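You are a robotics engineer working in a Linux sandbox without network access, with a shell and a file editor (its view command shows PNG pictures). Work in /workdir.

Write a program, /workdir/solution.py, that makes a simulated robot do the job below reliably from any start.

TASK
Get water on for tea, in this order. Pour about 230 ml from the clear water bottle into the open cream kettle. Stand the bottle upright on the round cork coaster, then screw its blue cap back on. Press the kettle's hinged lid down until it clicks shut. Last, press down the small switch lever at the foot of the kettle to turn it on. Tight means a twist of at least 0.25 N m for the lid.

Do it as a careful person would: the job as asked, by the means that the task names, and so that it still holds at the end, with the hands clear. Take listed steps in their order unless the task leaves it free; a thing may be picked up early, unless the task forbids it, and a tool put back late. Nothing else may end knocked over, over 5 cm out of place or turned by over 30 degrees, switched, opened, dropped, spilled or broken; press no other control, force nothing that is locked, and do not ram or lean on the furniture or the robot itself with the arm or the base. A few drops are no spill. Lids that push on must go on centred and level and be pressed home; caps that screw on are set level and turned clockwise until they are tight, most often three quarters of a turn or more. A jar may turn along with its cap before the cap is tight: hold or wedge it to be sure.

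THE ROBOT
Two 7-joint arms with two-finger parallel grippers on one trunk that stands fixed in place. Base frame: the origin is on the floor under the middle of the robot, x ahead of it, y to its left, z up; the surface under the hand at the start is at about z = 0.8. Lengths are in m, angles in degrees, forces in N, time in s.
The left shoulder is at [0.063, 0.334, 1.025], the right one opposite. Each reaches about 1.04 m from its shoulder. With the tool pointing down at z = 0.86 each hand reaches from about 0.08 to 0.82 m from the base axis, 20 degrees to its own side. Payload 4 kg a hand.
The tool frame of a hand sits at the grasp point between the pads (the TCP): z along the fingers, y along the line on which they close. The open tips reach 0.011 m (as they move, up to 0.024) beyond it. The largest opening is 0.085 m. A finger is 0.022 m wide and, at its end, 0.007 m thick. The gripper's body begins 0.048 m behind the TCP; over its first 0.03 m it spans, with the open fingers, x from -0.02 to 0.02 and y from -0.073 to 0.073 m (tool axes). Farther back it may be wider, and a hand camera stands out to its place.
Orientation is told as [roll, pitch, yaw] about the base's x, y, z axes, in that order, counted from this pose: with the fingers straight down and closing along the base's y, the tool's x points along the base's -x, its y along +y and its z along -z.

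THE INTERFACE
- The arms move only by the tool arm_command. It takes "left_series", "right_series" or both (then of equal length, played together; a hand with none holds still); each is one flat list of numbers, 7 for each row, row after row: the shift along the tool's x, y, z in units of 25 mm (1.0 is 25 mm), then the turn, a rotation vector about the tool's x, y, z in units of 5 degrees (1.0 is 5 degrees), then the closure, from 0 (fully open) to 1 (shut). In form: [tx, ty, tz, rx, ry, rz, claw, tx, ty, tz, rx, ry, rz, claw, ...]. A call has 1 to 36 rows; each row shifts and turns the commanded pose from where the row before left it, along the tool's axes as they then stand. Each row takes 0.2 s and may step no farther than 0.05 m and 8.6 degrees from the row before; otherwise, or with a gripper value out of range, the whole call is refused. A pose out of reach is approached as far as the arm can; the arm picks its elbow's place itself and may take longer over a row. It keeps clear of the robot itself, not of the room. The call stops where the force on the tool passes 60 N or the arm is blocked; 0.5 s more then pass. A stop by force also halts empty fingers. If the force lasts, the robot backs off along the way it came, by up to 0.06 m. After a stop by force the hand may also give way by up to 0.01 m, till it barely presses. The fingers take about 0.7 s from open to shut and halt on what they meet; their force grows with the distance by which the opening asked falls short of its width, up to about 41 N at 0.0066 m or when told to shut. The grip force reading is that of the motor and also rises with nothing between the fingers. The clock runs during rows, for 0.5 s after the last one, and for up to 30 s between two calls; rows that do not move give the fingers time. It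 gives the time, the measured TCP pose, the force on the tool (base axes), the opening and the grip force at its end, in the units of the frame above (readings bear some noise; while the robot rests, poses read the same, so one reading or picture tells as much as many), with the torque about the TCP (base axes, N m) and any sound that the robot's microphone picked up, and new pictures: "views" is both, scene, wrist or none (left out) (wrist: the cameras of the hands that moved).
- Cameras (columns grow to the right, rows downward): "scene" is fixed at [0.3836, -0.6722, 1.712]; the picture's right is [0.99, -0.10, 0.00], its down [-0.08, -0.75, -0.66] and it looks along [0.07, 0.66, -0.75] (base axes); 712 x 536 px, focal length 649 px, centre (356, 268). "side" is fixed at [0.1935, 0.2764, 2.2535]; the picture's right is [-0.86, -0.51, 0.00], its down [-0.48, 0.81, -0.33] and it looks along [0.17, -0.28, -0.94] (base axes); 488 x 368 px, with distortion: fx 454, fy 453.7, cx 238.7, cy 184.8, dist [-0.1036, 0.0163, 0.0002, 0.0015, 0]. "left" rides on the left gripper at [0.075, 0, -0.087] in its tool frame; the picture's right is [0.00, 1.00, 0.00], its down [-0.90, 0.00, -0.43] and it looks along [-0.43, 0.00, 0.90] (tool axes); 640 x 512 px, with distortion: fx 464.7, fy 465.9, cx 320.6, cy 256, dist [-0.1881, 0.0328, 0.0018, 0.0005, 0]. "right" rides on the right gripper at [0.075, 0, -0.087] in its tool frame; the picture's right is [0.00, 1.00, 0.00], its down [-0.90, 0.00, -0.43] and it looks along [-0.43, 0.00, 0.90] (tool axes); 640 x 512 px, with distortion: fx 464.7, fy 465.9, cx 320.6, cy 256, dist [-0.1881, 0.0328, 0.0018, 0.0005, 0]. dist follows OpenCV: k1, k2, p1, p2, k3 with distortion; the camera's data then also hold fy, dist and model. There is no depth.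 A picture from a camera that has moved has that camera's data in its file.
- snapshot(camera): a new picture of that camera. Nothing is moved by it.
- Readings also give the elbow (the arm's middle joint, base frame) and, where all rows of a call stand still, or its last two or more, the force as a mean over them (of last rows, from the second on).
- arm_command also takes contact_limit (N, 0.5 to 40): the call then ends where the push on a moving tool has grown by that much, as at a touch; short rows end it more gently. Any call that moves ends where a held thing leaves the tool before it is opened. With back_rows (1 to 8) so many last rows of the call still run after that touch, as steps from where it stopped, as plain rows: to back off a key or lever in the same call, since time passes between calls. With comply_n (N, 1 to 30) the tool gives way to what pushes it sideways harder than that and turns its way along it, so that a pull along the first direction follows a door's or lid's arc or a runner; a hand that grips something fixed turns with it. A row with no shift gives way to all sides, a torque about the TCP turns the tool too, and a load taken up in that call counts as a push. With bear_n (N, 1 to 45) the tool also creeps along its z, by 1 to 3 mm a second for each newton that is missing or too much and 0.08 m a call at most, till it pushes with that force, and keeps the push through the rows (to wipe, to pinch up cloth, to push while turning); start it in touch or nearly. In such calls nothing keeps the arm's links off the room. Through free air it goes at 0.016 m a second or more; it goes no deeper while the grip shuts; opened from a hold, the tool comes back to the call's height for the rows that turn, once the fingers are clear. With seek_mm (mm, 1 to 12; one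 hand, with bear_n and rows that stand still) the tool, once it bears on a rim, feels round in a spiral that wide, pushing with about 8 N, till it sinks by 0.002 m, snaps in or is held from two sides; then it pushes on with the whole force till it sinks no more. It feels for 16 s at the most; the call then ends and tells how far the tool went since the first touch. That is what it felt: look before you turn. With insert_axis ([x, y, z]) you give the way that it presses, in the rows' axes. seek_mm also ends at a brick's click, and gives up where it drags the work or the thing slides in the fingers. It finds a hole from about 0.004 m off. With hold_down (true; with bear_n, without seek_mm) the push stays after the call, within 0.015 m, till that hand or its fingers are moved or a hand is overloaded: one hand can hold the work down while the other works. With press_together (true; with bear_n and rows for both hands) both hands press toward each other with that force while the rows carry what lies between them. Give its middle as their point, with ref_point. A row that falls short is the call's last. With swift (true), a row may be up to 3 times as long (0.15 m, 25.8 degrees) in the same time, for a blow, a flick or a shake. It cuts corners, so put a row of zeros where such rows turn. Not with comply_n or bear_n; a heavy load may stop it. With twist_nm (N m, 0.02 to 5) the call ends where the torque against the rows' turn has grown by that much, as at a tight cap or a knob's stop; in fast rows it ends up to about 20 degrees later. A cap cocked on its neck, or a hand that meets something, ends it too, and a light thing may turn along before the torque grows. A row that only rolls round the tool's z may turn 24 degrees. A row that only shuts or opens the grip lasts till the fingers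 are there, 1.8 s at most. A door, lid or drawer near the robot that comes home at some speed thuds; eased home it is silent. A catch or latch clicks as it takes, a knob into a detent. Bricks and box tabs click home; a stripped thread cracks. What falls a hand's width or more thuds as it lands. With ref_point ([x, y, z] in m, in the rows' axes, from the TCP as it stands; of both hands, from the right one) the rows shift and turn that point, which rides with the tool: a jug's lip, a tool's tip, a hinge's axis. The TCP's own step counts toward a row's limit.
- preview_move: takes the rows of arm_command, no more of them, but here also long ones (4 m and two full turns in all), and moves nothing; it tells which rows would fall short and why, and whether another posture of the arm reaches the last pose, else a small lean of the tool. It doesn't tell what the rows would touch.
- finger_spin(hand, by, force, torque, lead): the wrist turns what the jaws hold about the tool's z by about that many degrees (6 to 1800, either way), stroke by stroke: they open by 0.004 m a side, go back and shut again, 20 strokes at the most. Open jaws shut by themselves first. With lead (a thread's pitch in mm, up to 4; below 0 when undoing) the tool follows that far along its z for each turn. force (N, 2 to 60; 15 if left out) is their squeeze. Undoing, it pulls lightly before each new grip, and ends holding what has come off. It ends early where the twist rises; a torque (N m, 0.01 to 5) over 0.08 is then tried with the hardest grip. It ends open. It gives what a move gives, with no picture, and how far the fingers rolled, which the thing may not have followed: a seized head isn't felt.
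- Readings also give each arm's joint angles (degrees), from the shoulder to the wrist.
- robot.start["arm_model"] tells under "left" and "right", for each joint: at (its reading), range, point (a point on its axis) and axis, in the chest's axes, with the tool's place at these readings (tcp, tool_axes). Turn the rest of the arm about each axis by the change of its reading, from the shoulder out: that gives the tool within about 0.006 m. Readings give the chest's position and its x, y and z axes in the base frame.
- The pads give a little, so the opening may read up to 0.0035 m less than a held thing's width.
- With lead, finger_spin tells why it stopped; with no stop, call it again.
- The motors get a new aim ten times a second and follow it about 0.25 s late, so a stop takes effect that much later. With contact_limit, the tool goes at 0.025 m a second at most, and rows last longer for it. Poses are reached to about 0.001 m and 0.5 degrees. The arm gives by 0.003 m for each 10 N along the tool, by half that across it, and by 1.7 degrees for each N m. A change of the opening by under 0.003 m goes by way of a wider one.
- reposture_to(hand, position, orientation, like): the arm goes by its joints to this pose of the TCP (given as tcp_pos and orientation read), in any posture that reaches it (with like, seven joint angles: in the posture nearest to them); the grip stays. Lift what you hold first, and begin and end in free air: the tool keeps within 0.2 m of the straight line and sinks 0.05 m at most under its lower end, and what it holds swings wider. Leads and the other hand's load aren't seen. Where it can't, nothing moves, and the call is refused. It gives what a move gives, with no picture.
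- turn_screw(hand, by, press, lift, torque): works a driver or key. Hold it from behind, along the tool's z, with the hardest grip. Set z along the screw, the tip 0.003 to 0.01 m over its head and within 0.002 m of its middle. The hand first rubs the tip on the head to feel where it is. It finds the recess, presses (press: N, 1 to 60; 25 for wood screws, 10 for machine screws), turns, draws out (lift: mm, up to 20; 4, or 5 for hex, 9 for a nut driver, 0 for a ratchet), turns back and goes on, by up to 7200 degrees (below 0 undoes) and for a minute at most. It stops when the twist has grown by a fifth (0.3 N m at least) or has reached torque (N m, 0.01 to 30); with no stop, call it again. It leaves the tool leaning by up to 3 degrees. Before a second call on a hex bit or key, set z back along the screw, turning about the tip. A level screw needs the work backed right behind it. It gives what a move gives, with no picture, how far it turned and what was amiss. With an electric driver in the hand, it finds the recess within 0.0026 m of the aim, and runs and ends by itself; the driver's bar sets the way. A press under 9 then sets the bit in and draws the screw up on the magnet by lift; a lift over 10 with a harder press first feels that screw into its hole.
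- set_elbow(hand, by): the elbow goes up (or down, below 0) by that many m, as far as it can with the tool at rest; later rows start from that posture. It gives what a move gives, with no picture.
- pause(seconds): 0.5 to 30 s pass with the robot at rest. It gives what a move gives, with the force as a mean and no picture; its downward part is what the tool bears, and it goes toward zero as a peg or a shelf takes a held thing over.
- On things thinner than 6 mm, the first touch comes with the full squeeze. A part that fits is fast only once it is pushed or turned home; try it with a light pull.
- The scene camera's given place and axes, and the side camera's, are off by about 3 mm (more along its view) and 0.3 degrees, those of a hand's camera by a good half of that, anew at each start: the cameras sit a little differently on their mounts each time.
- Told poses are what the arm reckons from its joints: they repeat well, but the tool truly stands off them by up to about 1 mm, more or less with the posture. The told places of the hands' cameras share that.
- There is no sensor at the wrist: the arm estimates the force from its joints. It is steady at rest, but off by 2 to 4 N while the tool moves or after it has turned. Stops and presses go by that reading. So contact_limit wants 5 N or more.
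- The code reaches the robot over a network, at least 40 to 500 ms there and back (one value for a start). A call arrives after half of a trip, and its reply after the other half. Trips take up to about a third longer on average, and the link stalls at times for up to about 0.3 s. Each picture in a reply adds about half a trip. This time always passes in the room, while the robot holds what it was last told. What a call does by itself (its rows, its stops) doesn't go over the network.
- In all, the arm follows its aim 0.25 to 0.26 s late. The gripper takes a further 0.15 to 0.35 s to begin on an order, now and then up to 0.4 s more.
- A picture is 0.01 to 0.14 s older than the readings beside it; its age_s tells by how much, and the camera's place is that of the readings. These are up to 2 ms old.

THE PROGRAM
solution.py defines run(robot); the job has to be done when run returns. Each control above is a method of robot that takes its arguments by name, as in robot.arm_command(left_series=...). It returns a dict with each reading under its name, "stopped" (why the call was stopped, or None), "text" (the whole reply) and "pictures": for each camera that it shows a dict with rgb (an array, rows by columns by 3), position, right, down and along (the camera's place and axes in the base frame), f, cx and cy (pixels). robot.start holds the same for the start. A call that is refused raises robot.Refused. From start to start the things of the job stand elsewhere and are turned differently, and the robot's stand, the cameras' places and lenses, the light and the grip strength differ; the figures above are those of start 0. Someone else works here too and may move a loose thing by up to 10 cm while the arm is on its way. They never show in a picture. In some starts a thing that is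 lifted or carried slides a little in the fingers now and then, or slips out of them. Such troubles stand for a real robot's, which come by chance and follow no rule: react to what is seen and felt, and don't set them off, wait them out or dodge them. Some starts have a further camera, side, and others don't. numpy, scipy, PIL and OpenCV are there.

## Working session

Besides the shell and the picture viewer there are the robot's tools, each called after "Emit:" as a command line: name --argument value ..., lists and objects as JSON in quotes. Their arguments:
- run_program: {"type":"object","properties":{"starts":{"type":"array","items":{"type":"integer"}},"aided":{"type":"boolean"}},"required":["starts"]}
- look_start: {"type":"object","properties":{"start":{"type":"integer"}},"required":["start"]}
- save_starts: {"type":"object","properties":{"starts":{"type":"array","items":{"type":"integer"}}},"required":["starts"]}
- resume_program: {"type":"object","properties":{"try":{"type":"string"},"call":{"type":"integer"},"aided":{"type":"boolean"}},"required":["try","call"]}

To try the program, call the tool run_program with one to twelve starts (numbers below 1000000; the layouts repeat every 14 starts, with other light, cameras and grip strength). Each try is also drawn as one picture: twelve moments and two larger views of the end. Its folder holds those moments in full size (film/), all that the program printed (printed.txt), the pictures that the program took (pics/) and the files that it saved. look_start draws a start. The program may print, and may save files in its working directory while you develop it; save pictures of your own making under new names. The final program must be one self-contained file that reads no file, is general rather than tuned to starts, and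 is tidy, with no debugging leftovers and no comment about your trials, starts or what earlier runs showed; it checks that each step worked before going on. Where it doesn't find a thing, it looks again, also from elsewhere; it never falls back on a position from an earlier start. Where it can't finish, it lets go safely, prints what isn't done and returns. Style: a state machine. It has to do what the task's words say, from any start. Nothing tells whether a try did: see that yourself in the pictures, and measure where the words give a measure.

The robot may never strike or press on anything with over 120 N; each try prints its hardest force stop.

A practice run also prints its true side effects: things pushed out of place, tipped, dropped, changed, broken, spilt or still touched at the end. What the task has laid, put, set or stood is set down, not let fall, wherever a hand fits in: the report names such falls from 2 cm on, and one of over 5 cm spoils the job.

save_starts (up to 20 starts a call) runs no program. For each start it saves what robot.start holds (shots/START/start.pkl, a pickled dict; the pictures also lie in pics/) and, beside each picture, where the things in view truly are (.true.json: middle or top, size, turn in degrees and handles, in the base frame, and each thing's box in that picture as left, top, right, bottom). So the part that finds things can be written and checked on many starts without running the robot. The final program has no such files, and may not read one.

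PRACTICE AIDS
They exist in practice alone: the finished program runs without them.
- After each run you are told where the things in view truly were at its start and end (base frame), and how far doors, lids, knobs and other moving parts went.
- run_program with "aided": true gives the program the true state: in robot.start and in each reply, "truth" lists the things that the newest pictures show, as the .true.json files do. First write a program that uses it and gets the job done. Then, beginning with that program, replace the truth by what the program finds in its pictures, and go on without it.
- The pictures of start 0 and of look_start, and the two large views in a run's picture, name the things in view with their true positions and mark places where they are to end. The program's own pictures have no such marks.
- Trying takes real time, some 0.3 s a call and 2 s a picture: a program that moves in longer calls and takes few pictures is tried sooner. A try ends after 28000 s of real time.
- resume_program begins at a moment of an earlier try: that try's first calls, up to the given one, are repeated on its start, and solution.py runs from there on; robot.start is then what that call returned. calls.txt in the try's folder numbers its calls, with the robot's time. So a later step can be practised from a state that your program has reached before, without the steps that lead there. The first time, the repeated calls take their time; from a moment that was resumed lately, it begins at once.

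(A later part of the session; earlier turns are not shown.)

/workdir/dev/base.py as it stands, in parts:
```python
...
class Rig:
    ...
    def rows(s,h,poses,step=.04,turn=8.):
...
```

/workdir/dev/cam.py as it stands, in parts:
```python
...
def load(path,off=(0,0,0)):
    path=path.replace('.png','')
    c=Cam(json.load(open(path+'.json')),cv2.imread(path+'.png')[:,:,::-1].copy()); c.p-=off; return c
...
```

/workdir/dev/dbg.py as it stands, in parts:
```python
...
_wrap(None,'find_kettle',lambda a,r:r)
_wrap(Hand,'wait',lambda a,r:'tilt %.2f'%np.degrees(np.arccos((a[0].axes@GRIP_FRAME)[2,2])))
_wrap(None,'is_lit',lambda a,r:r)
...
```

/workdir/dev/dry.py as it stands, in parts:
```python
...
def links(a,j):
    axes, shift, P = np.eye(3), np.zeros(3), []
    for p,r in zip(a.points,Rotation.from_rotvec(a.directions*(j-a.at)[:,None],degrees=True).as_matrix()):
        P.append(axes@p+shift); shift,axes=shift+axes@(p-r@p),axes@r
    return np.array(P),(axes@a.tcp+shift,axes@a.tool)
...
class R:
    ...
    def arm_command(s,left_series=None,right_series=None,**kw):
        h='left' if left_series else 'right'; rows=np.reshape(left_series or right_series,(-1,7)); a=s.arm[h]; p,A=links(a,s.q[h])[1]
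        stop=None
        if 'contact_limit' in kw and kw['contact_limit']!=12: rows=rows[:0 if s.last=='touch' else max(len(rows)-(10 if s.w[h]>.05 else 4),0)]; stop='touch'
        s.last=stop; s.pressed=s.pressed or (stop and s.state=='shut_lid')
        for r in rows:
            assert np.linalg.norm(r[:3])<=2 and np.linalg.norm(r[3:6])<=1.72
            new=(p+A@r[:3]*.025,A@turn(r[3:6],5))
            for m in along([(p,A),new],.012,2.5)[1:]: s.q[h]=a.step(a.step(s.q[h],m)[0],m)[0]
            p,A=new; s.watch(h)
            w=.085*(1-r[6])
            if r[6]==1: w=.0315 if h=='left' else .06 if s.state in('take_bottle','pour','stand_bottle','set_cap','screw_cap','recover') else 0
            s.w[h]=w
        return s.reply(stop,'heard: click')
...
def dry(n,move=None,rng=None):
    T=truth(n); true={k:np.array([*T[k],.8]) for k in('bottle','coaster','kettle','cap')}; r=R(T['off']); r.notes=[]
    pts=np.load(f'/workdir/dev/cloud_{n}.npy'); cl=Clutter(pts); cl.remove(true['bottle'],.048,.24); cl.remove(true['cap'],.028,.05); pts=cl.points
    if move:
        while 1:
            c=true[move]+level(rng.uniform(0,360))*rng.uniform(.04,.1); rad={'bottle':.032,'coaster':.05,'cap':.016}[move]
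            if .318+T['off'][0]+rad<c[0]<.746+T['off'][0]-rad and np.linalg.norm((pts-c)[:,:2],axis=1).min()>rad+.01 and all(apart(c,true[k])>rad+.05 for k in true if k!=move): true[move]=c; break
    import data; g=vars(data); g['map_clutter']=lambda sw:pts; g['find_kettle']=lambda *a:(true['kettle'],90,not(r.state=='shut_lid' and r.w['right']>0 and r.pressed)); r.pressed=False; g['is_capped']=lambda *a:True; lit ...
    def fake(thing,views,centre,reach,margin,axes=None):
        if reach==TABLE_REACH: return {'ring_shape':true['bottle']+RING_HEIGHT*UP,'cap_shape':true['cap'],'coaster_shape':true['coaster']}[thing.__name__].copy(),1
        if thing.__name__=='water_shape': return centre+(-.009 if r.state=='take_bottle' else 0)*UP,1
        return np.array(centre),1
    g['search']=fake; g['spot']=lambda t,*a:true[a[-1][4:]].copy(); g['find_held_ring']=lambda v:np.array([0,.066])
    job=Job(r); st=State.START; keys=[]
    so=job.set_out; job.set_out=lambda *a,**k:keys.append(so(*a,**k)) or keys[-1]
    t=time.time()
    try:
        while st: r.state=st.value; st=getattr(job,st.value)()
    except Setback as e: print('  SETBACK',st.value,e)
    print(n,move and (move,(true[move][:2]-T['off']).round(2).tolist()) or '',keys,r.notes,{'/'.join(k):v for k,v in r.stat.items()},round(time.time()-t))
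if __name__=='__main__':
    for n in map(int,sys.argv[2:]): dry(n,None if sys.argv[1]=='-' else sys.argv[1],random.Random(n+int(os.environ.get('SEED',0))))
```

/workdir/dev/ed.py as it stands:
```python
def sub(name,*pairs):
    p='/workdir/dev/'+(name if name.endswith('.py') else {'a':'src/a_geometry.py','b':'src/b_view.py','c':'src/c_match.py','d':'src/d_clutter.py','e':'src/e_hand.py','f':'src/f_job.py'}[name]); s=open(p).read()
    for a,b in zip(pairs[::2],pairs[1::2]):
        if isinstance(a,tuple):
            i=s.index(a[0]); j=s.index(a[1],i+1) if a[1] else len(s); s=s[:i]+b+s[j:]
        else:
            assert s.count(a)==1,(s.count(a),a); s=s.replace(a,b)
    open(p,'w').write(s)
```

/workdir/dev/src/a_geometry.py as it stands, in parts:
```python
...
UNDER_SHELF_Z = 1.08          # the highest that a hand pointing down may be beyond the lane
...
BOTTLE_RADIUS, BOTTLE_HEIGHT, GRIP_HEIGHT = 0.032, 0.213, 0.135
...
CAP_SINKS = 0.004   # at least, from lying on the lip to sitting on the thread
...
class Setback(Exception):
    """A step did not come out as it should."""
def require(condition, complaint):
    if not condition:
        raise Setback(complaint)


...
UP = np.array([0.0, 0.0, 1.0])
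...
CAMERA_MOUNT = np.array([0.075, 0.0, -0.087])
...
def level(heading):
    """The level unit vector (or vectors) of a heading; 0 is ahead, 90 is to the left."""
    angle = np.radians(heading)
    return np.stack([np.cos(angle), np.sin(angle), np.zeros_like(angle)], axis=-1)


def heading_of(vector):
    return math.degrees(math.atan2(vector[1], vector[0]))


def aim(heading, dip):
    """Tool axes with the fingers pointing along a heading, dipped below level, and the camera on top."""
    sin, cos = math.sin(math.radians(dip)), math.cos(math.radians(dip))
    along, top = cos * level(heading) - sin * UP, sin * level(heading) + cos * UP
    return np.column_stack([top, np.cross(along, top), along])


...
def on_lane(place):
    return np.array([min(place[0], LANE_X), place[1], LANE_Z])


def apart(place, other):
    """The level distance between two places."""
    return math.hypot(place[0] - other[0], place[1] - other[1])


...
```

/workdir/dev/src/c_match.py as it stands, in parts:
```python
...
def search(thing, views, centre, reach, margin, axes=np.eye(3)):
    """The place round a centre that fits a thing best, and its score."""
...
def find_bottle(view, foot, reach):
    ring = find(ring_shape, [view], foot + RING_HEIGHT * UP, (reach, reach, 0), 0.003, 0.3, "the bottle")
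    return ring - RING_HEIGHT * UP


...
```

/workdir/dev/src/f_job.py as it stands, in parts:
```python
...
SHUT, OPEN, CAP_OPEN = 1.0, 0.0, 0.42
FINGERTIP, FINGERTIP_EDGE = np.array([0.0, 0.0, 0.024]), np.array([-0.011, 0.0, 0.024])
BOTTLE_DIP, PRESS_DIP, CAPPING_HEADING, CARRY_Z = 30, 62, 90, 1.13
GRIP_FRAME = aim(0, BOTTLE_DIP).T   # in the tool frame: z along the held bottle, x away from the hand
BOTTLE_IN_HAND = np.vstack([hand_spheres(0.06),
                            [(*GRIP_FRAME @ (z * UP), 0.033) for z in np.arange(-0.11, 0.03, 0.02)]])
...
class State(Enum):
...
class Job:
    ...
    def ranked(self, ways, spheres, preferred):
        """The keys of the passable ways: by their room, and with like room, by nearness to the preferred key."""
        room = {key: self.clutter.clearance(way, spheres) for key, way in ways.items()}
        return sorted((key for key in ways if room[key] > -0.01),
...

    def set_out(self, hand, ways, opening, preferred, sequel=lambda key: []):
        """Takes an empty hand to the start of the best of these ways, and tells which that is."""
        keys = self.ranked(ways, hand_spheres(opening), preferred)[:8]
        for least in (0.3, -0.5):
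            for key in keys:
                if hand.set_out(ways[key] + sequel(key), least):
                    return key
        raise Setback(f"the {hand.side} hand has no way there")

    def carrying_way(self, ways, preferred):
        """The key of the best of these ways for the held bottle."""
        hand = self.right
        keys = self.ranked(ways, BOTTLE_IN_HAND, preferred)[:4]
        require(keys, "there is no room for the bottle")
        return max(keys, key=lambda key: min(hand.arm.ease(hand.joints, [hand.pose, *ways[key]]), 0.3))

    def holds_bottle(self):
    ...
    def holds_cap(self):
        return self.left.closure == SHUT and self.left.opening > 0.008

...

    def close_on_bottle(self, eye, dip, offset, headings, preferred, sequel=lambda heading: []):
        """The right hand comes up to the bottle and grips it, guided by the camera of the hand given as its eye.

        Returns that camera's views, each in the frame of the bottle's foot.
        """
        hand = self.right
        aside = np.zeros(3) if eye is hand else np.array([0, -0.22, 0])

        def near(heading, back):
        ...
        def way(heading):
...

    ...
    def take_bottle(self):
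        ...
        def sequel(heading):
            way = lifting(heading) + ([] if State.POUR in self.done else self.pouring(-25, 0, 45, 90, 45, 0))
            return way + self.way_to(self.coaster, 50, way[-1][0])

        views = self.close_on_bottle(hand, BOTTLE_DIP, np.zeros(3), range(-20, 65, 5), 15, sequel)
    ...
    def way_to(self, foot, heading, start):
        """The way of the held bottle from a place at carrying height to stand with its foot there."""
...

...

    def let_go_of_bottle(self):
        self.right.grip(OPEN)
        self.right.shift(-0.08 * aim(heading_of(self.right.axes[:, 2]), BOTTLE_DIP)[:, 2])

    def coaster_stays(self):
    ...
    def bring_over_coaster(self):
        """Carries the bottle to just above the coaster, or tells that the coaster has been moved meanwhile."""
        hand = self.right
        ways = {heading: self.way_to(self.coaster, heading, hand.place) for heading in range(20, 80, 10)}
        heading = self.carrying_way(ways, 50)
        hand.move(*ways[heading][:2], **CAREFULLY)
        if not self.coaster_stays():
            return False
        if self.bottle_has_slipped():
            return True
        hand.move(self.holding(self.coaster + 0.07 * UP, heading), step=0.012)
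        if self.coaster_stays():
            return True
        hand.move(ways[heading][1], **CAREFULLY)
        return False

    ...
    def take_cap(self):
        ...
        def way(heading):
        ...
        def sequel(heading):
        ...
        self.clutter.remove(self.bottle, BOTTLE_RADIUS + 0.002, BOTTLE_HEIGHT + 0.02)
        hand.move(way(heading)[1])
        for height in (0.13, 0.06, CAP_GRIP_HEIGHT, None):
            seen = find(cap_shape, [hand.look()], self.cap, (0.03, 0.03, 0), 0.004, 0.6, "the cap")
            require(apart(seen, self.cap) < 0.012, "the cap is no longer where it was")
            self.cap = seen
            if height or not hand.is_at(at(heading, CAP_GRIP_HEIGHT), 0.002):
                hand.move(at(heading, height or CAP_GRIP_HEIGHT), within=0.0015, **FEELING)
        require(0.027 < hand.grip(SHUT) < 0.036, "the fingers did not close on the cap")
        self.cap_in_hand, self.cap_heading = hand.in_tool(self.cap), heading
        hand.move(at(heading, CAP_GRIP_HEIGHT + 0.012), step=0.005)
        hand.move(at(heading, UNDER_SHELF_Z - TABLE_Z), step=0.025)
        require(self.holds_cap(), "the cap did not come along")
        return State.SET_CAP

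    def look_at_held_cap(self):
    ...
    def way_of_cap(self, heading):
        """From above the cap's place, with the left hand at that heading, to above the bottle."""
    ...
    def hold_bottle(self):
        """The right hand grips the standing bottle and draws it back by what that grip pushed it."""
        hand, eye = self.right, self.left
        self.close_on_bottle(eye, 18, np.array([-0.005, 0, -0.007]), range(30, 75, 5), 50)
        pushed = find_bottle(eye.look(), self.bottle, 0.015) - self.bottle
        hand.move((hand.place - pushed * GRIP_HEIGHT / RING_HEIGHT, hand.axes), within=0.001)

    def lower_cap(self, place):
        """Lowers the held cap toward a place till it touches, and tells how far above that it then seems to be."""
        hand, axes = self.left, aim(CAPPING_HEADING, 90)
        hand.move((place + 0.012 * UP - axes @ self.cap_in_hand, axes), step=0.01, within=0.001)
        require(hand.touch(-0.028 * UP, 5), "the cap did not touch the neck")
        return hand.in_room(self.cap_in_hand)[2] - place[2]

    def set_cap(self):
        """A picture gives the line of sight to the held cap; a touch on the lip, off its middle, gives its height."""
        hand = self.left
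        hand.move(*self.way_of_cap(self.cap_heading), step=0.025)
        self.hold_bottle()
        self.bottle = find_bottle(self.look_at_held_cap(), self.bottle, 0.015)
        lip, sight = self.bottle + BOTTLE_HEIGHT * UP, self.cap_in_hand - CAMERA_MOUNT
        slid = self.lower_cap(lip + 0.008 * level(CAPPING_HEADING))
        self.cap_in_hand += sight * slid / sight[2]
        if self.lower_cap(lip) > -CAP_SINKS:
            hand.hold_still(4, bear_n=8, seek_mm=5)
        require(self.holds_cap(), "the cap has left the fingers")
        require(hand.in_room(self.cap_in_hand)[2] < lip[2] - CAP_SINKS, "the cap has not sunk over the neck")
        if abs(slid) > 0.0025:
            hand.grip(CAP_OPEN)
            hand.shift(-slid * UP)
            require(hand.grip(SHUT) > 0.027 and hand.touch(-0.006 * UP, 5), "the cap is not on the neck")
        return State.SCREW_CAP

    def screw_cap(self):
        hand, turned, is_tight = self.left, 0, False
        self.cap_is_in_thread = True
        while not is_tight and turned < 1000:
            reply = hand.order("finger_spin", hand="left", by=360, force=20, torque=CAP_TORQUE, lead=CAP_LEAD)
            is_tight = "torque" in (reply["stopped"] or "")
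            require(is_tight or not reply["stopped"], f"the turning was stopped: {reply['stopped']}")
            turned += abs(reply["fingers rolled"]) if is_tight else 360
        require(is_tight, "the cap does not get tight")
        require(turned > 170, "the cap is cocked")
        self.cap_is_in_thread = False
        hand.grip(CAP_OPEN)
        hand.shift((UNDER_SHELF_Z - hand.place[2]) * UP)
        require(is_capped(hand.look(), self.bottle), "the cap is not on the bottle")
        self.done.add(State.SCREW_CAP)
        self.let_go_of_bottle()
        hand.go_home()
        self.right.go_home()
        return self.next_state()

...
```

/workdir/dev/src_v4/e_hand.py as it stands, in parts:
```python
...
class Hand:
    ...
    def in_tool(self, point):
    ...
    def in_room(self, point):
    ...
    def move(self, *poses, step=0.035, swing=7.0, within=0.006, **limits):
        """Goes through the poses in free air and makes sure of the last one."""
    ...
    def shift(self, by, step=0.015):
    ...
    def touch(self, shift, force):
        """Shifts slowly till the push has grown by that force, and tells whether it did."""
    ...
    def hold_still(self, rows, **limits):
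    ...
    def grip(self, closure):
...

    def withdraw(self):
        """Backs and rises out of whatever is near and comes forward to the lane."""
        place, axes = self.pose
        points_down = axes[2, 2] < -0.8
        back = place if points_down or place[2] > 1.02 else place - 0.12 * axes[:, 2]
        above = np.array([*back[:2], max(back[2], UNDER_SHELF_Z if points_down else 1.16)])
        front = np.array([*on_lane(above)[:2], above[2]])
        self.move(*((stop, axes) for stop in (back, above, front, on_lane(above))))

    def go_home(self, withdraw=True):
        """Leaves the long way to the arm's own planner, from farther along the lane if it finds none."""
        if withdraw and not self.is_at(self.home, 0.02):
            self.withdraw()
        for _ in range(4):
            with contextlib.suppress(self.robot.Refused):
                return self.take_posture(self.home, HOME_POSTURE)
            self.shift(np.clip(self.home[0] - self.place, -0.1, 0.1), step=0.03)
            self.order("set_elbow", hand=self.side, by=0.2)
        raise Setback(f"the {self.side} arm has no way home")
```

View /workdir/runs/025_start113/film.png

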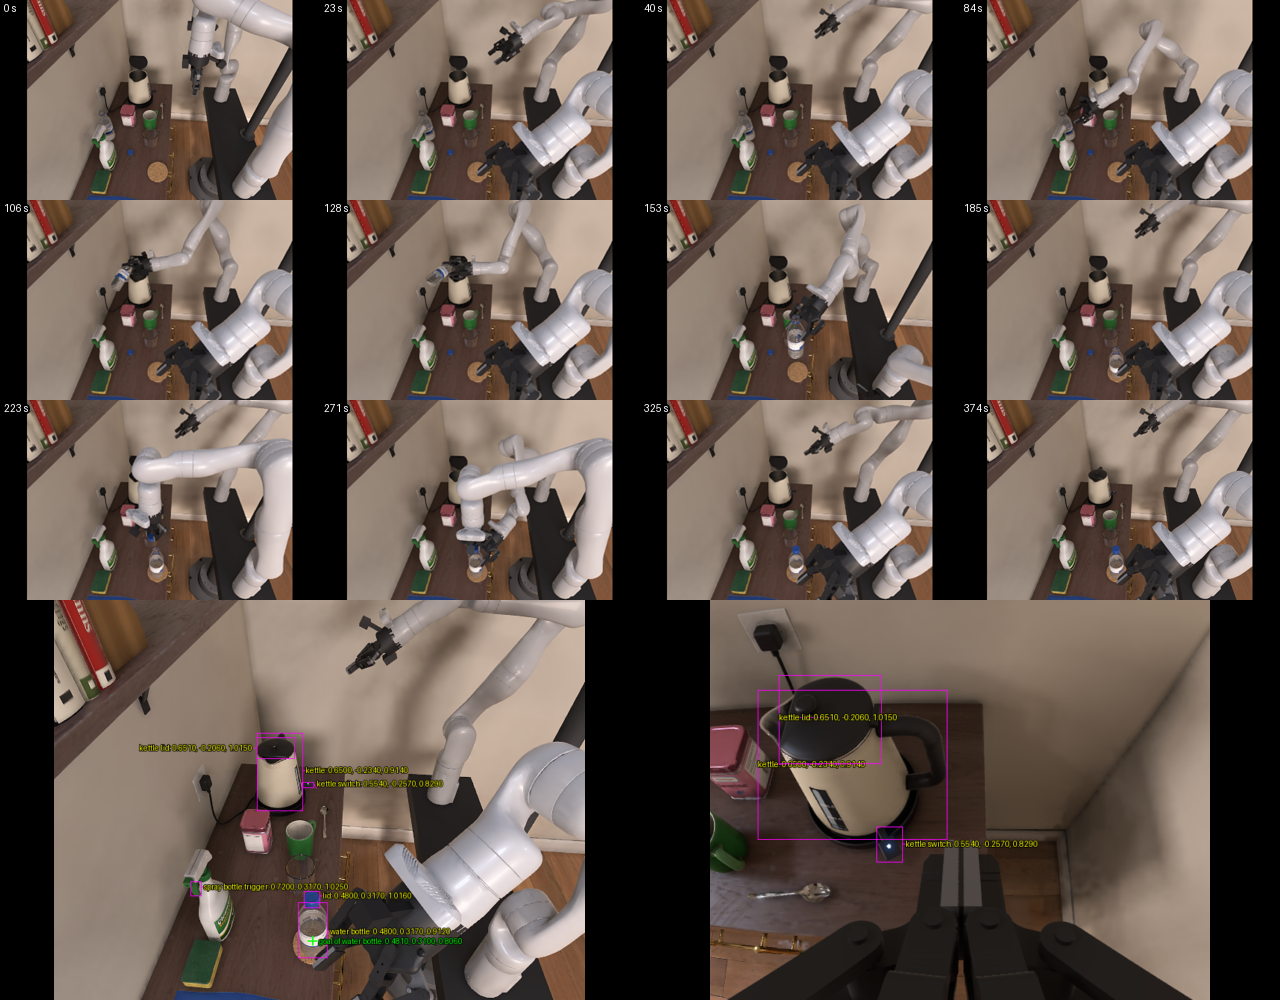

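```bash
cd /workdir/dev && python3 - <<'E'
from ed import sub
sub('f',
('''    def lower_cap(self, place):''','''    def screw_cap(self):'''),
'''    def lower_cap(self, place):
        """Lowers the held cap toward a place till it touches."""
        hand, axes = self.left, aim(CAPPING_HEADING, 90)
        hand.move((place + 0.012 * UP - axes @ self.cap_in_hand, axes), step=0.01, within=0.001)
        require(hand.touch(-0.028 * UP, 5), "the cap did not touch the neck")

    def cap_over_lip(self):
        return self.left.in_room(self.cap_in_hand)[2] - self.bottle[2] - BOTTLE_HEIGHT

    def set_cap(self):
        """A picture gives the line of sight to the held cap; a touch on the lip, off its middle, gives its height."""
        hand = self.left
        hand.move(*self.way_of_cap(self.cap_heading), step=0.025)
        self.hold_bottle()
        self.bottle = find_bottle(self.look_at_held_cap(), self.bottle, 0.015)
        lip, sight = self.bottle + BOTTLE_HEIGHT * UP, self.cap_in_hand - CAMERA_MOUNT
        self.lower_cap(lip + 0.008 * level(CAPPING_HEADING))
        slid = self.cap_over_lip()
        self.cap_in_hand += sight * slid / sight[2]
        self.lower_cap(lip)
        for feeling_round in ({}, {"seek_mm": 5}):
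            if self.cap_over_lip() > -CAP_SINKS:
                hand.hold_still(5, bear_n=8, **feeling_round)
        require(self.holds_cap(), "the cap has left the fingers")
        require(self.cap_over_lip() < -CAP_SINKS, "the cap has not sunk over the neck")
        if abs(slid) > 0.0025:
            hand.grip(CAP_OPEN)
            hand.shift(-slid * UP)
            require(hand.grip(SHUT) > 0.027 and hand.touch(-0.006 * UP, 5), "the cap is not on the neck")
        return State.SCREW_CAP

''',
'''        require(0.027 < hand.grip(SHUT) < 0.036, "the fingers did not close on the cap")
        self.cap_in_hand, self.cap_heading = hand.in_tool(self.cap), heading
''','''        if not 0.027 < hand.grip(SHUT) < 0.036:
            hand.grip(CAP_OPEN)
            raise Setback("the fingers did not close on the cap")
        self.cap_in_hand, self.cap_heading = hand.in_tool(self.cap), heading
''')
E
sed -i "s/^_wrap(Job,'lower_cap'.*/_wrap(Job,'lower_cap',lambda a,r:round(a[0].cap_over_lip()*1000,1))/; s/np.arccos((a\[0\].axes@GRIP_FRAME)\[2,2\])/np.arccos(min(1,(a[0].axes@GRIP_FRAME)[2,2]))/" dbg.py
python3 - <<'E'
s=open('/workdir/dev/dry.py').read()
s=s.replace("""    pts=np.load(f'/workdir/dev/cloud_{n}.npy'); cl""","""    pts=np.load(f'/workdir/dev/cloud_{n}.npy')
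    if 'OFF' in os.environ:
        d=np.r_[np.array(eval(os.environ['OFF']))-T['off'],0]; pts=pts+d; true={k:v+d for k,v in true.items()}; T['off']=r.off=T['off']+d[:2]
    cl""")
s=s.replace("""        stop=None
""","""        stop=None
        if 'bear_n' in kw: rows=rows*1; rows[0,2]=0 if 'seek_mm' not in kw else .0062/.025
""")
open('/workdir/dev/dry.py','w').write(s)
E
export OMP_NUM_THREADS=1
for o in '(.15,.1)' '(.15,.15)' '(-.05,0)' '(0,-.05)' '(.1,.15)' '(.15,-.05)' '(-.05,.15)'; do echo "OFF $o"; (OFF=$o python3 dry.py - 0 2 > d1.txt 2>&1 & OFF=$o python3 dry.py - 5 9 > d2.txt 2>&1; wait); cat d1.txt d2.txt | tr -d "'," | cut -c1-220; done
```

```text
OFF (.15,.1)
0  [15 -110 50 -40] [take_br] {} 4
2  [15 -120 50 -40] [take_br] {} 3
5  [15 -110 50 -40] [take_br] {} 4
9  [5 -170 50 -40] [take_br] {} 4
OFF (.15,.15)
  SETBACK take_bottle the right hand has no way there
0  [] [] {} 6
  SETBACK take_bottle the right hand has no way there
2  [] [] {} 9
  SETBACK take_bottle the right hand has no way there
5  [] [] {} 7
  SETBACK take_bottle the right hand has no way there
9  [] [] {} 7
OFF (-.05,0)
0  [-20 -190 50 -40] [take_br stand_l set_car] {screw_cap/r/joint: -3} 8
2  [15 -120 60 -40] [take_br] {screw_cap/r/joint: -12} 9
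5  [15 -110 50 -40] [take_br set_car] {} 8
9  [5 -190 45 -40] [take_br set_car] {} 8
OFF (0,-.05)
0  [-20 -190 50 -40] [take_br set_car] {screw_cap/r/joint: -10} 8
2  [15 -120 50 -40] [take_br set_car] {screw_cap/r/joint: -13} 7
5  [15 -110 50 -40] [take_br set_car] {stand_bottle/r/joint: -24 stand_bottle/r/mast: -6} 10
9  [5 -190 50 -40] [take_br set_car] {screw_cap/r/joint: -6} 9
OFF (.1,.15)
0  [15 -190 50 -40] [take_br take_cl set_car] {stand_bottle/r/mast: -5} 5
2  [15 -120 50 -40] [take_br set_car] {stand_bottle/r/mast: -42} 4
5  [15 -110 50 -40] [take_br set_car] {} 5
9  [5 -190 50 -40] [take_br take_cl] {stand_bottle/r/mast: -20} 5
OFF (.15,-.05)
  SETBACK take_cap the left hand has no way there
0  [-20] [take_br] {} 8
  SETBACK take_cap the left hand has no way there
2  [15] [take_br] {} 6
  SETBACK take_cap the left hand has no way there
5  [15] [take_br] {} 9
  SETBACK take_cap the left hand has no way there
9  [5] [take_br] {} 8
OFF (-.05,.15)
0  [-20 -190 50 -40] [take_br take_cl set_car] {} 4
2  [15 -120 50 -40] [take_br set_car] {} 3
5  [15 -110 50 -40] [take_br set_car] {} 3
9  [5 -190 50 -40] [take_br take_cl set_car] {} 4
```

```bash
cd /workdir/dev && export OMP_NUM_THREADS=1; for m in cap bottle coaster; do (SEED=100 python3 dry.py $m $(seq 0 13) > m_${m}_1.txt 2>&1 & SEED=200 python3 dry.py $m $(seq 0 13) > m_${m}_2.txt 2>&1; wait); done; cat m_*_[12].txt | tr -d "'," | grep -A1 'SETBACK\|Error' | cut -c1-200; echo; cat m_*_[12].txt | tr -d "'," | grep -v '{}' | grep -v SETBACK | sed -E 's/\[[a-z_ ]*\] \{/{/' | cut -c1-200
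```

```text
  SETBACK take_cap the left hand has no way there
10 (cap [0.59 0.14]) [15] [take_br] {} 6
--
  SETBACK take_bottle the right hand has no way there
5 (coaster [0.53 0.36]) [] [] {} 12

0 (bottle [0.68 0.05]) [10 -190 50 -40] {screw_cap/r/joint: -2} 4
3 (bottle [0.67 0.11]) [20 -190 40 -40] {set_cap/r/arms: -1} 5
0 (bottle [0.7 0.03]) [5 -190 50 -40] {screw_cap/r/joint: -2} 6
3 (bottle [0.56 0.09]) [15 -190 40 -40] {set_cap/r/arms: -1} 5
0 (cap [0.54 0.09]) [-20 -150 50 -40] {screw_cap/r/joint: -2} 3
2 (cap [0.59 0.11]) [15 -120 50 -40] {take_cap/l/shelf: -7} 4
3 (cap [0.51 0.09]) [15 -160 40 -40] {set_cap/r/arms: -1} 3
5 (cap [0.57 0.13]) [15 -140 50 -40] {take_cap/l/shelf: -1} 5
8 (cap [0.58 0.13]) [15 -140 50 -40] {take_cap/l/shelf: -3} 4
11 (cap [0.55 0.12]) [0 -120 50 -40] {take_cap/l/shelf: -1} 4
0 (cap [0.52 0.12]) [-20 -160 50 -40] {screw_cap/r/joint: -2} 4
3 (cap [0.52 0.08]) [15 -160 40 -40] {set_cap/r/arms: -1} 4
11 (cap [0.56 0.12]) [0 -120 50 -40] {take_cap/l/shelf: -3} 5
4 (coaster [0.49 0.28]) [15 -120 50 -40] {stand_bottle/r/mast: -8} 3
9 (coaster [0.42 0.35]) [5 -190 50 -40] {stand_bottle/r/mast: -15} 5
10 (coaster [0.44 0.31]) [15 -110 50 -40] {stand_bottle/r/mast: -4 screw_cap/r/mast: -2} 4
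13 (coaster [0.44 0.25]) [0 -110 50 -40] {stand_bottle/r/joint: -32 set_cap/r/mast: 0 screw_cap/r/mast: -49 screw_cap/r/joint: -20} 4
5 (coaster [0.41 0.28]) [15 -110 50 -40] {stand_bottle/r/mast: -44} 4
10 (coaster [0.44 0.36]) [15 -110 50 -40] {stand_bottle/r/mast: -17} 3
11 (coaster [0.39 0.23]) [0 -110 55 -40] {screw_cap/r/joint: -18} 4
```

```bash
cd /workdir/dev && python3 - <<'E'
s=open('dry.py').read()
s=s.replace("""    if move:
        while 1:""","""    if move=='all':
        off=np.array([rng.choice((0,.05,.1)),rng.choice((0,.05,.1))]); d=np.r_[off-T['off'],0]; pts=pts+d; true={k:v+d for k,v in true.items()}; T['off']=r.off=off
        for k,box,rad in(('bottle',(.58,.72,-.06,.15),.032),('coaster',(.37,.52,.2,.35),.05)):
            while 1:
                c=np.array([rng.uniform(*box[:2])+off[0],rng.uniform(*box[2:])+off[1],.8])
                if np.linalg.norm((pts-c)[:,:2],axis=1).min()>rad+.018 and apart(c,true['cap'])>rad+.035: true[k]=c; break
    elif move:
        while 1:""")
s=s.replace("move and (move,(true[move][:2]-T['off']).round(2).tolist()) or ''","move and [T['off'].tolist()]+[(k,(true[k][:2]-T['off']).round(2).tolist()) for k in(('bottle','coaster') if move=='all' else (move,))] or ''")
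s=s.replace("for n in map(int,sys.argv[2:]): dry(n,None if sys.argv[1]=='-' else sys.argv[1],random.Random(n+","for n in map(int,sys.argv[2:]): dry(n%14,None if sys.argv[1]=='-' else sys.argv[1],random.Random(n+")
open('dry.py','w').write(s)
E
cat > mc.sh <<'E'
#!/bin/bash
cd /workdir/dev; export OMP_NUM_THREADS=1
python3 dry.py all $(seq 0 ${1:-79}) > d1.txt 2>&1 & python3 dry.py all $(seq 100 $((100+${1:-79}))) > d2.txt 2>&1; wait
cat d1.txt d2.txt | tr -d "'," > mc.txt; grep -c bottle mc.txt; grep -A1 'SETBACK\|Error' mc.txt | grep -v '^--' | cut -c1-200; echo; grep -- ': -[1-9][0-9]' mc.txt | sed -E 's/\[[a-z_ ]*\] \{/{/' | cut -c1-220
E
chmod +x mc.sh; ./mc.sh
```

```text
160
  SETBACK screw_cap the right hand fell short of its aim
11 [[0.1 0.0] (bottle [0.64 0.09]) (coaster [0.51 0.28])] [15 -110 50] [take_br] {screw_cap/r/joint: -27} 4

7 [[0.05 0.0] (bottle [0.69 -0.04]) (coaster [0.46 0.34])] [-5 -120 50 -40] {stand_bottle/r/mast: -14} 4
6 [[0.1 0.1] (bottle [0.6 0.08]) (coaster [0.42 0.34])] [15 -110 50 -40] {stand_bottle/r/mast: -37 screw_cap/r/mast: -149} 4
13 [[0.1 0.05] (bottle [0.7 0.01]) (coaster [0.43 0.32])] [-5 -110 50 -40] {stand_bottle/r/mast: -32} 5
11 [[0.1 0.0] (bottle [0.64 0.09]) (coaster [0.51 0.28])] [15 -110 50] {screw_cap/r/joint: -27} 4
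11 [[0 0] (bottle [0.64 0.07]) (coaster [0.38 0.23])] [15 -110 55 -40] {screw_cap/r/joint: -12} 4
4 [[0.1 0.1] (bottle [0.69 -0.02]) (coaster [0.39 0.32])] [-20 -120 50 -40] {stand_bottle/r/mast: -62} 2
5 [[0.05 0.1] (bottle [0.69 0.08]) (coaster [0.47 0.27])] [15 -110 50 -40] {stand_bottle/r/mast: -33} 3
7 [[0.05 0.05] (bottle [0.71 0.0]) (coaster [0.51 0.35])] [15 -120 50 -40] {screw_cap/r/mast: -41} 3
12 [[0.05 0.1] (bottle [0.6 0.07]) (coaster [0.45 0.26])] [15 -120 50 -40] {set_cap/r/mast: -58 screw_cap/r/mast: -152} 3
6 [[0.1 0.1] (bottle [0.63 0.1]) (coaster [0.42 0.33])] [15 -110 50 -40] {stand_bottle/r/mast: -38 screw_cap/r/mast: -151} 4
8 [[0.1 0.0] (bottle [0.67 0.06]) (coaster [0.41 0.25])] [15 -120 50 -40] {stand_bottle/r/joint: -10} 4
1 [[0.0 0.1] (bottle [0.68 0.03]) (coaster [0.5 0.32])] [5 -110 50 -40] {stand_bottle/r/mast: -53} 4
9 [[0.1 0.05] (bottle [0.67 0.06]) (coaster [0.44 0.32])] [15 -190 50 -40] {stand_bottle/r/mast: -17 screw_cap/r/mast: -28} 6
13 [[0.0 0.1] (bottle [0.67 0.07]) (coaster [0.5 0.33])] [15 -110 50 -40] {stand_bottle/r/mast: -57} 4
0 [[0 0] (bottle [0.59 0.09]) (coaster [0.37 0.23])] [15 -190 55 -40] {set_cap/r/mast: -2 screw_cap/r/mast: -8 screw_cap/r/joint: -12} 5
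12 [[0.05 0.1] (bottle [0.69 0.07]) (coaster [0.51 0.29])] [15 -120 50 -40] {screw_cap/r/mast: -44} 5
9 [[0.1 0.1] (bottle [0.64 0.06]) (coaster [0.44 0.33])] [15 -190 50 -40] {stand_bottle/r/mast: -13 screw_cap/r/mast: -122} 5
12 [[0.0 0.1] (bottle [0.62 0.11]) (coaster [0.51 0.31])] [15 -120 50 -40] {stand_bottle/r/mast: -39 set_cap/r/mast: -43 screw_cap/r/mast: -153} 3
5 [[0.05 0.05] (bottle [0.67 0.1]) (coaster [0.48 0.28])] [15 -110 50 -40] {stand_bottle/r/mast: -11} 3
10 [[0.0 0.1] (bottle [0.69 0.01]) (coaster [0.48 0.35])] [-10 -110 50 -40] {stand_bottle/r/mast: -63} 3
```

```bash
cd /workdir/dev && grep -n 'mast: -1[0-9][0-9]\|mast: -[56][0-9]\|joint: -[12][0-9]' mc.txt | cut -d: -f1 | tr '\n' ' '; echo; python3 - <<'E'
import re
ids=list(range(80))+list(range(100,180)); L=[l for l in open('/workdir/dev/mc.txt') if 'SETBACK' not in l]
print([i for i,l in zip(ids,L) if re.search(r': -[1-9]\d',l)])
E
cat > t51.py <<'E'
import dry
from dry import *
ac=R.arm_command
def f(s,**k):
    r=ac(s,**k)
    if 'right_series' in k and s.state in('stand_bottle','set_cap','screw_cap'): print(s.state,r['right_tcp_pos'].round(2),s.q['right'].round(),links(s.arm['right'],s.q['right'])[0][3].round(2))
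    return r
R.arm_command=f
for n in map(int,sys.argv[1:]): dry.dry(n%14,'all',random.Random(n)) if hasattr(dry,'dry') else dry(n%14,'all',random.Random(n))
E
python3 t51.py 152 34 2>&1 | uniq | cut -c1-150; grep -h -A12 '^== screw_cap' ../runs/025_start117/log.txt ../runs/020_start26/log.txt | grep ' r t' | cut -c1-120; grep -i -n 'mast' ../runs/*/log.txt | head -3
```

```text
21 55 69 76 92 100 102 109 121 122 145 148 160 
[7, 20, 27, 53, 67, 74, 75, 77, 110, 118, 120, 127, 135, 139, 140, 152, 163, 166, 173, 178]
stand_bottle [0.56 0.39 1.13] [  47.   48.  -29.   51. -125.  -31.  141.] [ 0.28 -0.11  1.31]
stand_bottle [0.56 0.39 1.01] [  54.   51.   -8.   64. -113.  -12.  114.] [ 0.25 -0.07  1.29]
stand_bottle [0.56 0.39 0.97] [  62.   53.    8.   66. -110.   -3.  101.] [ 0.23 -0.04  1.28]
stand_bottle [0.56 0.39 0.93] [  70.   58.   26.   68. -118.    7.   97.] [0.19 0.   1.25]
stand_bottle [0.51 0.34 0.97] [  81.   50.   39.   85. -128.   15.  102.] [ 0.12 -0.01  1.29]
stand_bottle [0.42 0.26 1.22] [  51.   18.  -18.   83. -136.  -27.  135.] [ 0.14 -0.24  1.43]
set_cap [ 0.42 -0.36  1.22] [  3. -27.   7. 113.  -1.  44.   6.] [-0.13 -0.34  1.4 ]
set_cap [0.42 0.07 1.22] [ 31.  -4. -14. 107. -16.  18.  17.] [ 0.03 -0.35  1.44]
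set_cap [0.47 0.29 1.02] [ 80.  37.  32.  95.  34. -10. -52.] [ 0.11 -0.08  1.36]
set_cap [0.52 0.35 0.98] [ 73.  47.  25.  82.  36.  -8. -54.] [ 0.16 -0.04  1.31]
set_cap [0.54 0.38 0.95] [ 68.  53.  19.  72.  38.  -4. -54.] [ 0.19 -0.02  1.28]
set_cap [0.55 0.39 0.93] [ 81.  65.  46.  78.  14. -26. -54.] [0.13 0.05 1.2 ]
screw_cap [0.55 0.39 0.93] [ 81.  65.  46.  78.  14. -26. -54.] [0.13 0.05 1.2 ]
screw_cap [0.51 0.34 0.97] [ 88.  56.  49.  94.  15. -32. -51.] [0.08 0.02 1.26]
screw_cap [0.42 0.25 1.22] [103.  18.  51.  99.  30.  -3. -44.] [ 0.04 -0.2   1.42]
12 [[0.05, 0.1], ('bottle', [0.69, 0.07]), ('coaster', [0.51, 0.29])] [15, -120, 50, -40] ['take_br'] {'screw_cap/r/mast': -44} 3
stand_bottle [0.6  0.38 1.13] [  44.   51.  -29.   44. -135.  -31.  153.] [ 0.3  -0.11  1.29]
stand_bottle [0.6  0.38 1.01] [  49.   54.  -11.   58. -128.  -12.  134.] [ 0.29 -0.08  1.27]
stand_bottle [0.6  0.38 0.97] [  53.   56.   -2.   61. -127.   -5.  127.] [ 0.28 -0.06  1.26]
stand_bottle [0.6  0.38 0.93] [  57.   58.    7.   62. -130.    1.  123.] [ 0.26 -0.03  1.24]
stand_bottle [0.56 0.33 0.97] [  66.   48.   21.   80. -136.    9.  122.] [ 0.2  -0.05  1.31]
stand_bottle [0.42 0.25 1.22] [  51.   16.  -16.   85. -138.  -26.  136.] [ 0.14 -0.24  1.43]
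set_cap [ 0.42 -0.36  1.22] [  3. -27.   7. 113.  -1.  44.   6.] [-0.13 -0.34  1.4 ]
set_cap [0.42 0.06 1.22] [ 35.  -5.  -9. 108. -19.  18.  21.] [ 0.03 -0.36  1.44]
set_cap [0.52 0.28 1.02] [ 62.  37.  12.  91.  12.  -8. -19.] [ 0.18 -0.11  1.36]
set_cap [0.57 0.34 0.98] [ 59.  47.   9.  77.  13.  -5. -20.] [ 0.23 -0.07  1.31]
set_cap [0.59 0.37 0.95] [ 57.  55.   7.  67.  13.  -1. -20.] [ 0.25 -0.05  1.27]
set_cap [0.6  0.38 0.93] [ 63.  60.  19.  73.   4. -23. -21.] [ 0.23 -0.01  1.23]
screw_cap [0.6  0.38 0.93] [ 63.  60.  19.  73.   4. -23. -21.] [ 0.23 -0.01  1.23]
screw_cap [0.56 0.33 0.97] [ 66.  50.  20.  89.   4. -29. -19.] [ 0.2  -0.04  1.29]
screw_cap [0.42 0.24 1.22] [100.  15.  47. 101.  -9.  -3.  -3.] [ 0.05 -0.22  1.43]
6 [[0.1, 0.05], ('bottle', [0.66, 0.12]), ('coaster', [0.5, 0.33])] [40, -110, 50, -40] ['take_br'] {} 4
105 arm_com r t 276.4 [0.5832, 0.3906, 0.9338] w 0.0851 q [68, 61, 25, 73, 6, -23, -28] F [0.4, 0.1, -1.6]  
106 arm_com r t 278.2 [0.5396, 0.3366, 0.9742] w 0.0851 q [72, 51, 26, 90, 6, -29, -26] F [0.4, -0.3, -0.3]  
109 arm_com r t 288.2 [0.4211, 0.2489, 1.2199] w 0.0851 q [98, 16, 45, 99, 0, -2, -13] F [0.5, 0.3, -0.8]  
110 repostu r t 293.2 [0.4197, -0.3601, 1.2199] w 0.0851 q [3, -27, 8, 113, -1, 44, 6] F [0.3, 0.2, -1.6]  
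160 arm_com r t 410.4 [0.435, 0.3972, 0.9344] w 0.0851 q [58, 56, -21, 87, 145, 44, -142] F [0.1, -0.5, -2.0]  
161 arm_com r t 412.2 [0.3904, 0.3444, 0.9741] w 0.0851 q [57, 47, -24, 101, 143, 50, -143] F [0.2, 1.4, -0.2]  
```

```bash
cd /workdir/dev && python3 - <<'E'
from ed import sub
sub('e',
('''    def withdraw(self):''','''    def go_home('''),'',
'''            self.withdraw()
''','''            self.move(*way_out(*self.pose))
''')
sub('a','''def apart(place, other):''','''def way_out(place, axes):
    """The way by which a hand backs off, rises out of whatever is near and comes forward to the lane."""
    back = place - 0.02 * axes[:, 2]
    above = np.array([*back[:2], max(back[2], UNDER_SHELF_Z if axes[2, 2] < -0.8 else 1.16)])
    front = np.array([*on_lane(above)[:2], above[2]])
    return [(stop, axes) for stop in (back, above, front, on_lane(above))]


def apart(place, other):''')
sub('f',
'''    def carrying_way(self, ways, preferred):
        """The key of the best of these ways for the held bottle."""
        hand = self.right
        keys = self.ranked(ways, BOTTLE_IN_HAND, preferred)[:4]
        require(keys, "there is no room for the bottle")
        return max(keys, key=lambda key: min(hand.arm.ease(hand.joints, [hand.pose, *ways[key]]), 0.3))
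''','''    def carrying_way(self, ways, preferred, sequel=lambda last: []):
        """The key of the best of these ways for the held bottle."""
        hand = self.right
        keys = self.ranked(ways, BOTTLE_IN_HAND, preferred)[:4]
        require(keys, "there is no room for the bottle")
        ease = {key: hand.arm.ease(hand.joints, [hand.pose, *ways[key], *sequel(ways[key][-1])]) for key in keys}
        return max(keys, key=lambda key: min(ease[key], 0.3))
''',
'''    def let_go_of_bottle(self):
        self.right.grip(OPEN)
        self.right.shift(-0.08 * aim(heading_of(self.right.axes[:, 2]), BOTTLE_DIP)[:, 2])
''','''    @staticmethod
    def leaving(grip):
        """The way of the opened hand off the standing bottle and out to the lane."""
        place, axes = grip
        clear = place - 0.08 * aim(heading_of(axes[:, 2]), BOTTLE_DIP)[:, 2]
        return [(clear, axes), *way_out(clear, axes)]

    def let_go_of_bottle(self):
        self.right.grip(OPEN)
        self.right.move(self.leaving(self.right.pose)[0], step=0.015)
''',
'''        heading = self.carrying_way(ways, 50)
''','''        heading = self.carrying_way(ways, 50, self.leaving)
''',
'''    def close_on_bottle(self, eye, dip, offset, headings, preferred, sequel=lambda heading: []):''',
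'''    def close_on_bottle(self, eye, dip, offset, headings, preferred, sequel):''',
'''    def set_out(self, hand, ways, opening, preferred, sequel=lambda key: []):''',
'''    def set_out(self, hand, ways, opening, preferred, sequel):''',
'''        self.close_on_bottle(eye, 18, np.array([-0.005, 0, -0.007]), range(30, 75, 5), 50)
''','''        self.close_on_bottle(eye, HOLDING_DIP, np.array([-0.005, 0, -0.007]), range(30, 75, 5), 50,
                             lambda heading: self.leaving((self.bottle + GRIP_HEIGHT * UP, aim(heading, HOLDING_DIP))))
''',
'''BOTTLE_DIP, PRESS_DIP, CAPPING_HEADING, CARRY_Z = 30, 62, 90, 1.13''','''BOTTLE_DIP, HOLDING_DIP, PRESS_DIP, CAPPING_HEADING, CARRY_Z = 30, 18, 62, 90, 1.13''',
'''            return way + self.way_to(self.coaster, 50, way[-1][0])
''','''            way += self.way_to(self.coaster, 50, way[-1][0])
            return way + self.leaving(way[-1])
''')
E
./mc.sh
```

```text
160

6 [[0.1 0.1] (bottle [0.6 0.08]) (coaster [0.42 0.34])] [15 -110 50 -40] {screw_cap/r/mast: -74} 3
1 [[0.05 0.1] (bottle [0.68 0.02]) (coaster [0.49 0.31])] [-5 -110 50 -40] {set_cap/r/mast: -4 screw_cap/r/mast: -50} 3
12 [[0.05 0.1] (bottle [0.6 0.07]) (coaster [0.45 0.26])] [15 -120 50 -40] {set_cap/r/mast: -58 screw_cap/r/mast: -102} 4
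6 [[0.1 0.1] (bottle [0.63 0.1]) (coaster [0.42 0.33])] [15 -110 50 -40] {screw_cap/r/mast: -77} 4
9 [[0.1 0.1] (bottle [0.64 0.06]) (coaster [0.44 0.33])] [15 -190 50 -40] {screw_cap/r/mast: -49} 5
12 [[0.0 0.1] (bottle [0.62 0.11]) (coaster [0.51 0.31])] [15 -120 50 -40] {set_cap/r/mast: -43 screw_cap/r/mast: -87 screw_cap/l/shelf: -4} 3
```

```bash
cd /workdir; ls; ls dev dev/src; wc -l dev/src/*; cat dev/build.sh
```

```text
__pycache__
dev
mont.py
pics
runs
shots
solution.py
start0
summ.py
v
dev:
_res.py
arm.py
att2.py
base.py
brief.sh
build.sh
cam.py
cloud0.npy
cloud12.npy
cloud5.npy
cloud9.npy
cloud_0.npy
cloud_1.npy
cloud_10.npy
cloud_11.npy
cloud_12.npy
cloud_13.npy
cloud_2.npy
cloud_3.npy
cloud_4.npy
cloud_5.npy
cloud_6.npy
cloud_7.npy
cloud_8.npy
cloud_9.npy
clouds.py
d1.txt
d2.txt
data.py
dbg.py
dry.py
dry.sh
e1.py
e10.py
e11.py
e2.py
e3.py
e4.py
e5.py
e6.py
e7.py
e8.py
e9.py
ed.py
kin.py
lg.sh
m_bottle_1.txt
m_bottle_2.txt
m_cap_1.txt
m_cap_2.txt
m_coaster_1.txt
m_coaster_2.txt
margins.py
mc.sh
mc.txt
res.py
src
src_v1
src_v2
src_v3
src_v4
t1.py
t10.py
t11.py
t12.py
t13.py
t14.py
t15.py
t16.py
t17.py
t18.py
t19.py
t2.py
t20.py
t21.py
t22.py
t23.py
t24.py
t25.py
t26.py
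t27.py
t28.py
t29.py
t3.py
t30.py
t31.py
t32.py
t33.py
t34.py
t35.py
t36.py
t37.py
t38.py
t39.py
t4.py
t40.py
t41.py
t42.py
t43.py
t44.py
t45.py
t46.py
t47.py
t48.py
t49.py
t5.py
t50.py
t51.py
t6.py
t7.py
t8.py
t9.py
x_faults.py
x_spill.py
x_stop.py

dev/src:
a_geometry.py
b_view.py
c_match.py
d_clutter.py
e_hand.py
f_job.py
  168 dev/src/a_geometry.py
   75 dev/src/b_view.py
  209 dev/src/c_match.py
   91 dev/src/d_clutter.py
  169 dev/src/e_hand.py
  557 dev/src/f_job.py
 1269 total
#!/bin/sh
cd /workdir/dev; cat src/*.py "$@" > ../solution.py; python3 -m py_compile ../solution.py
```

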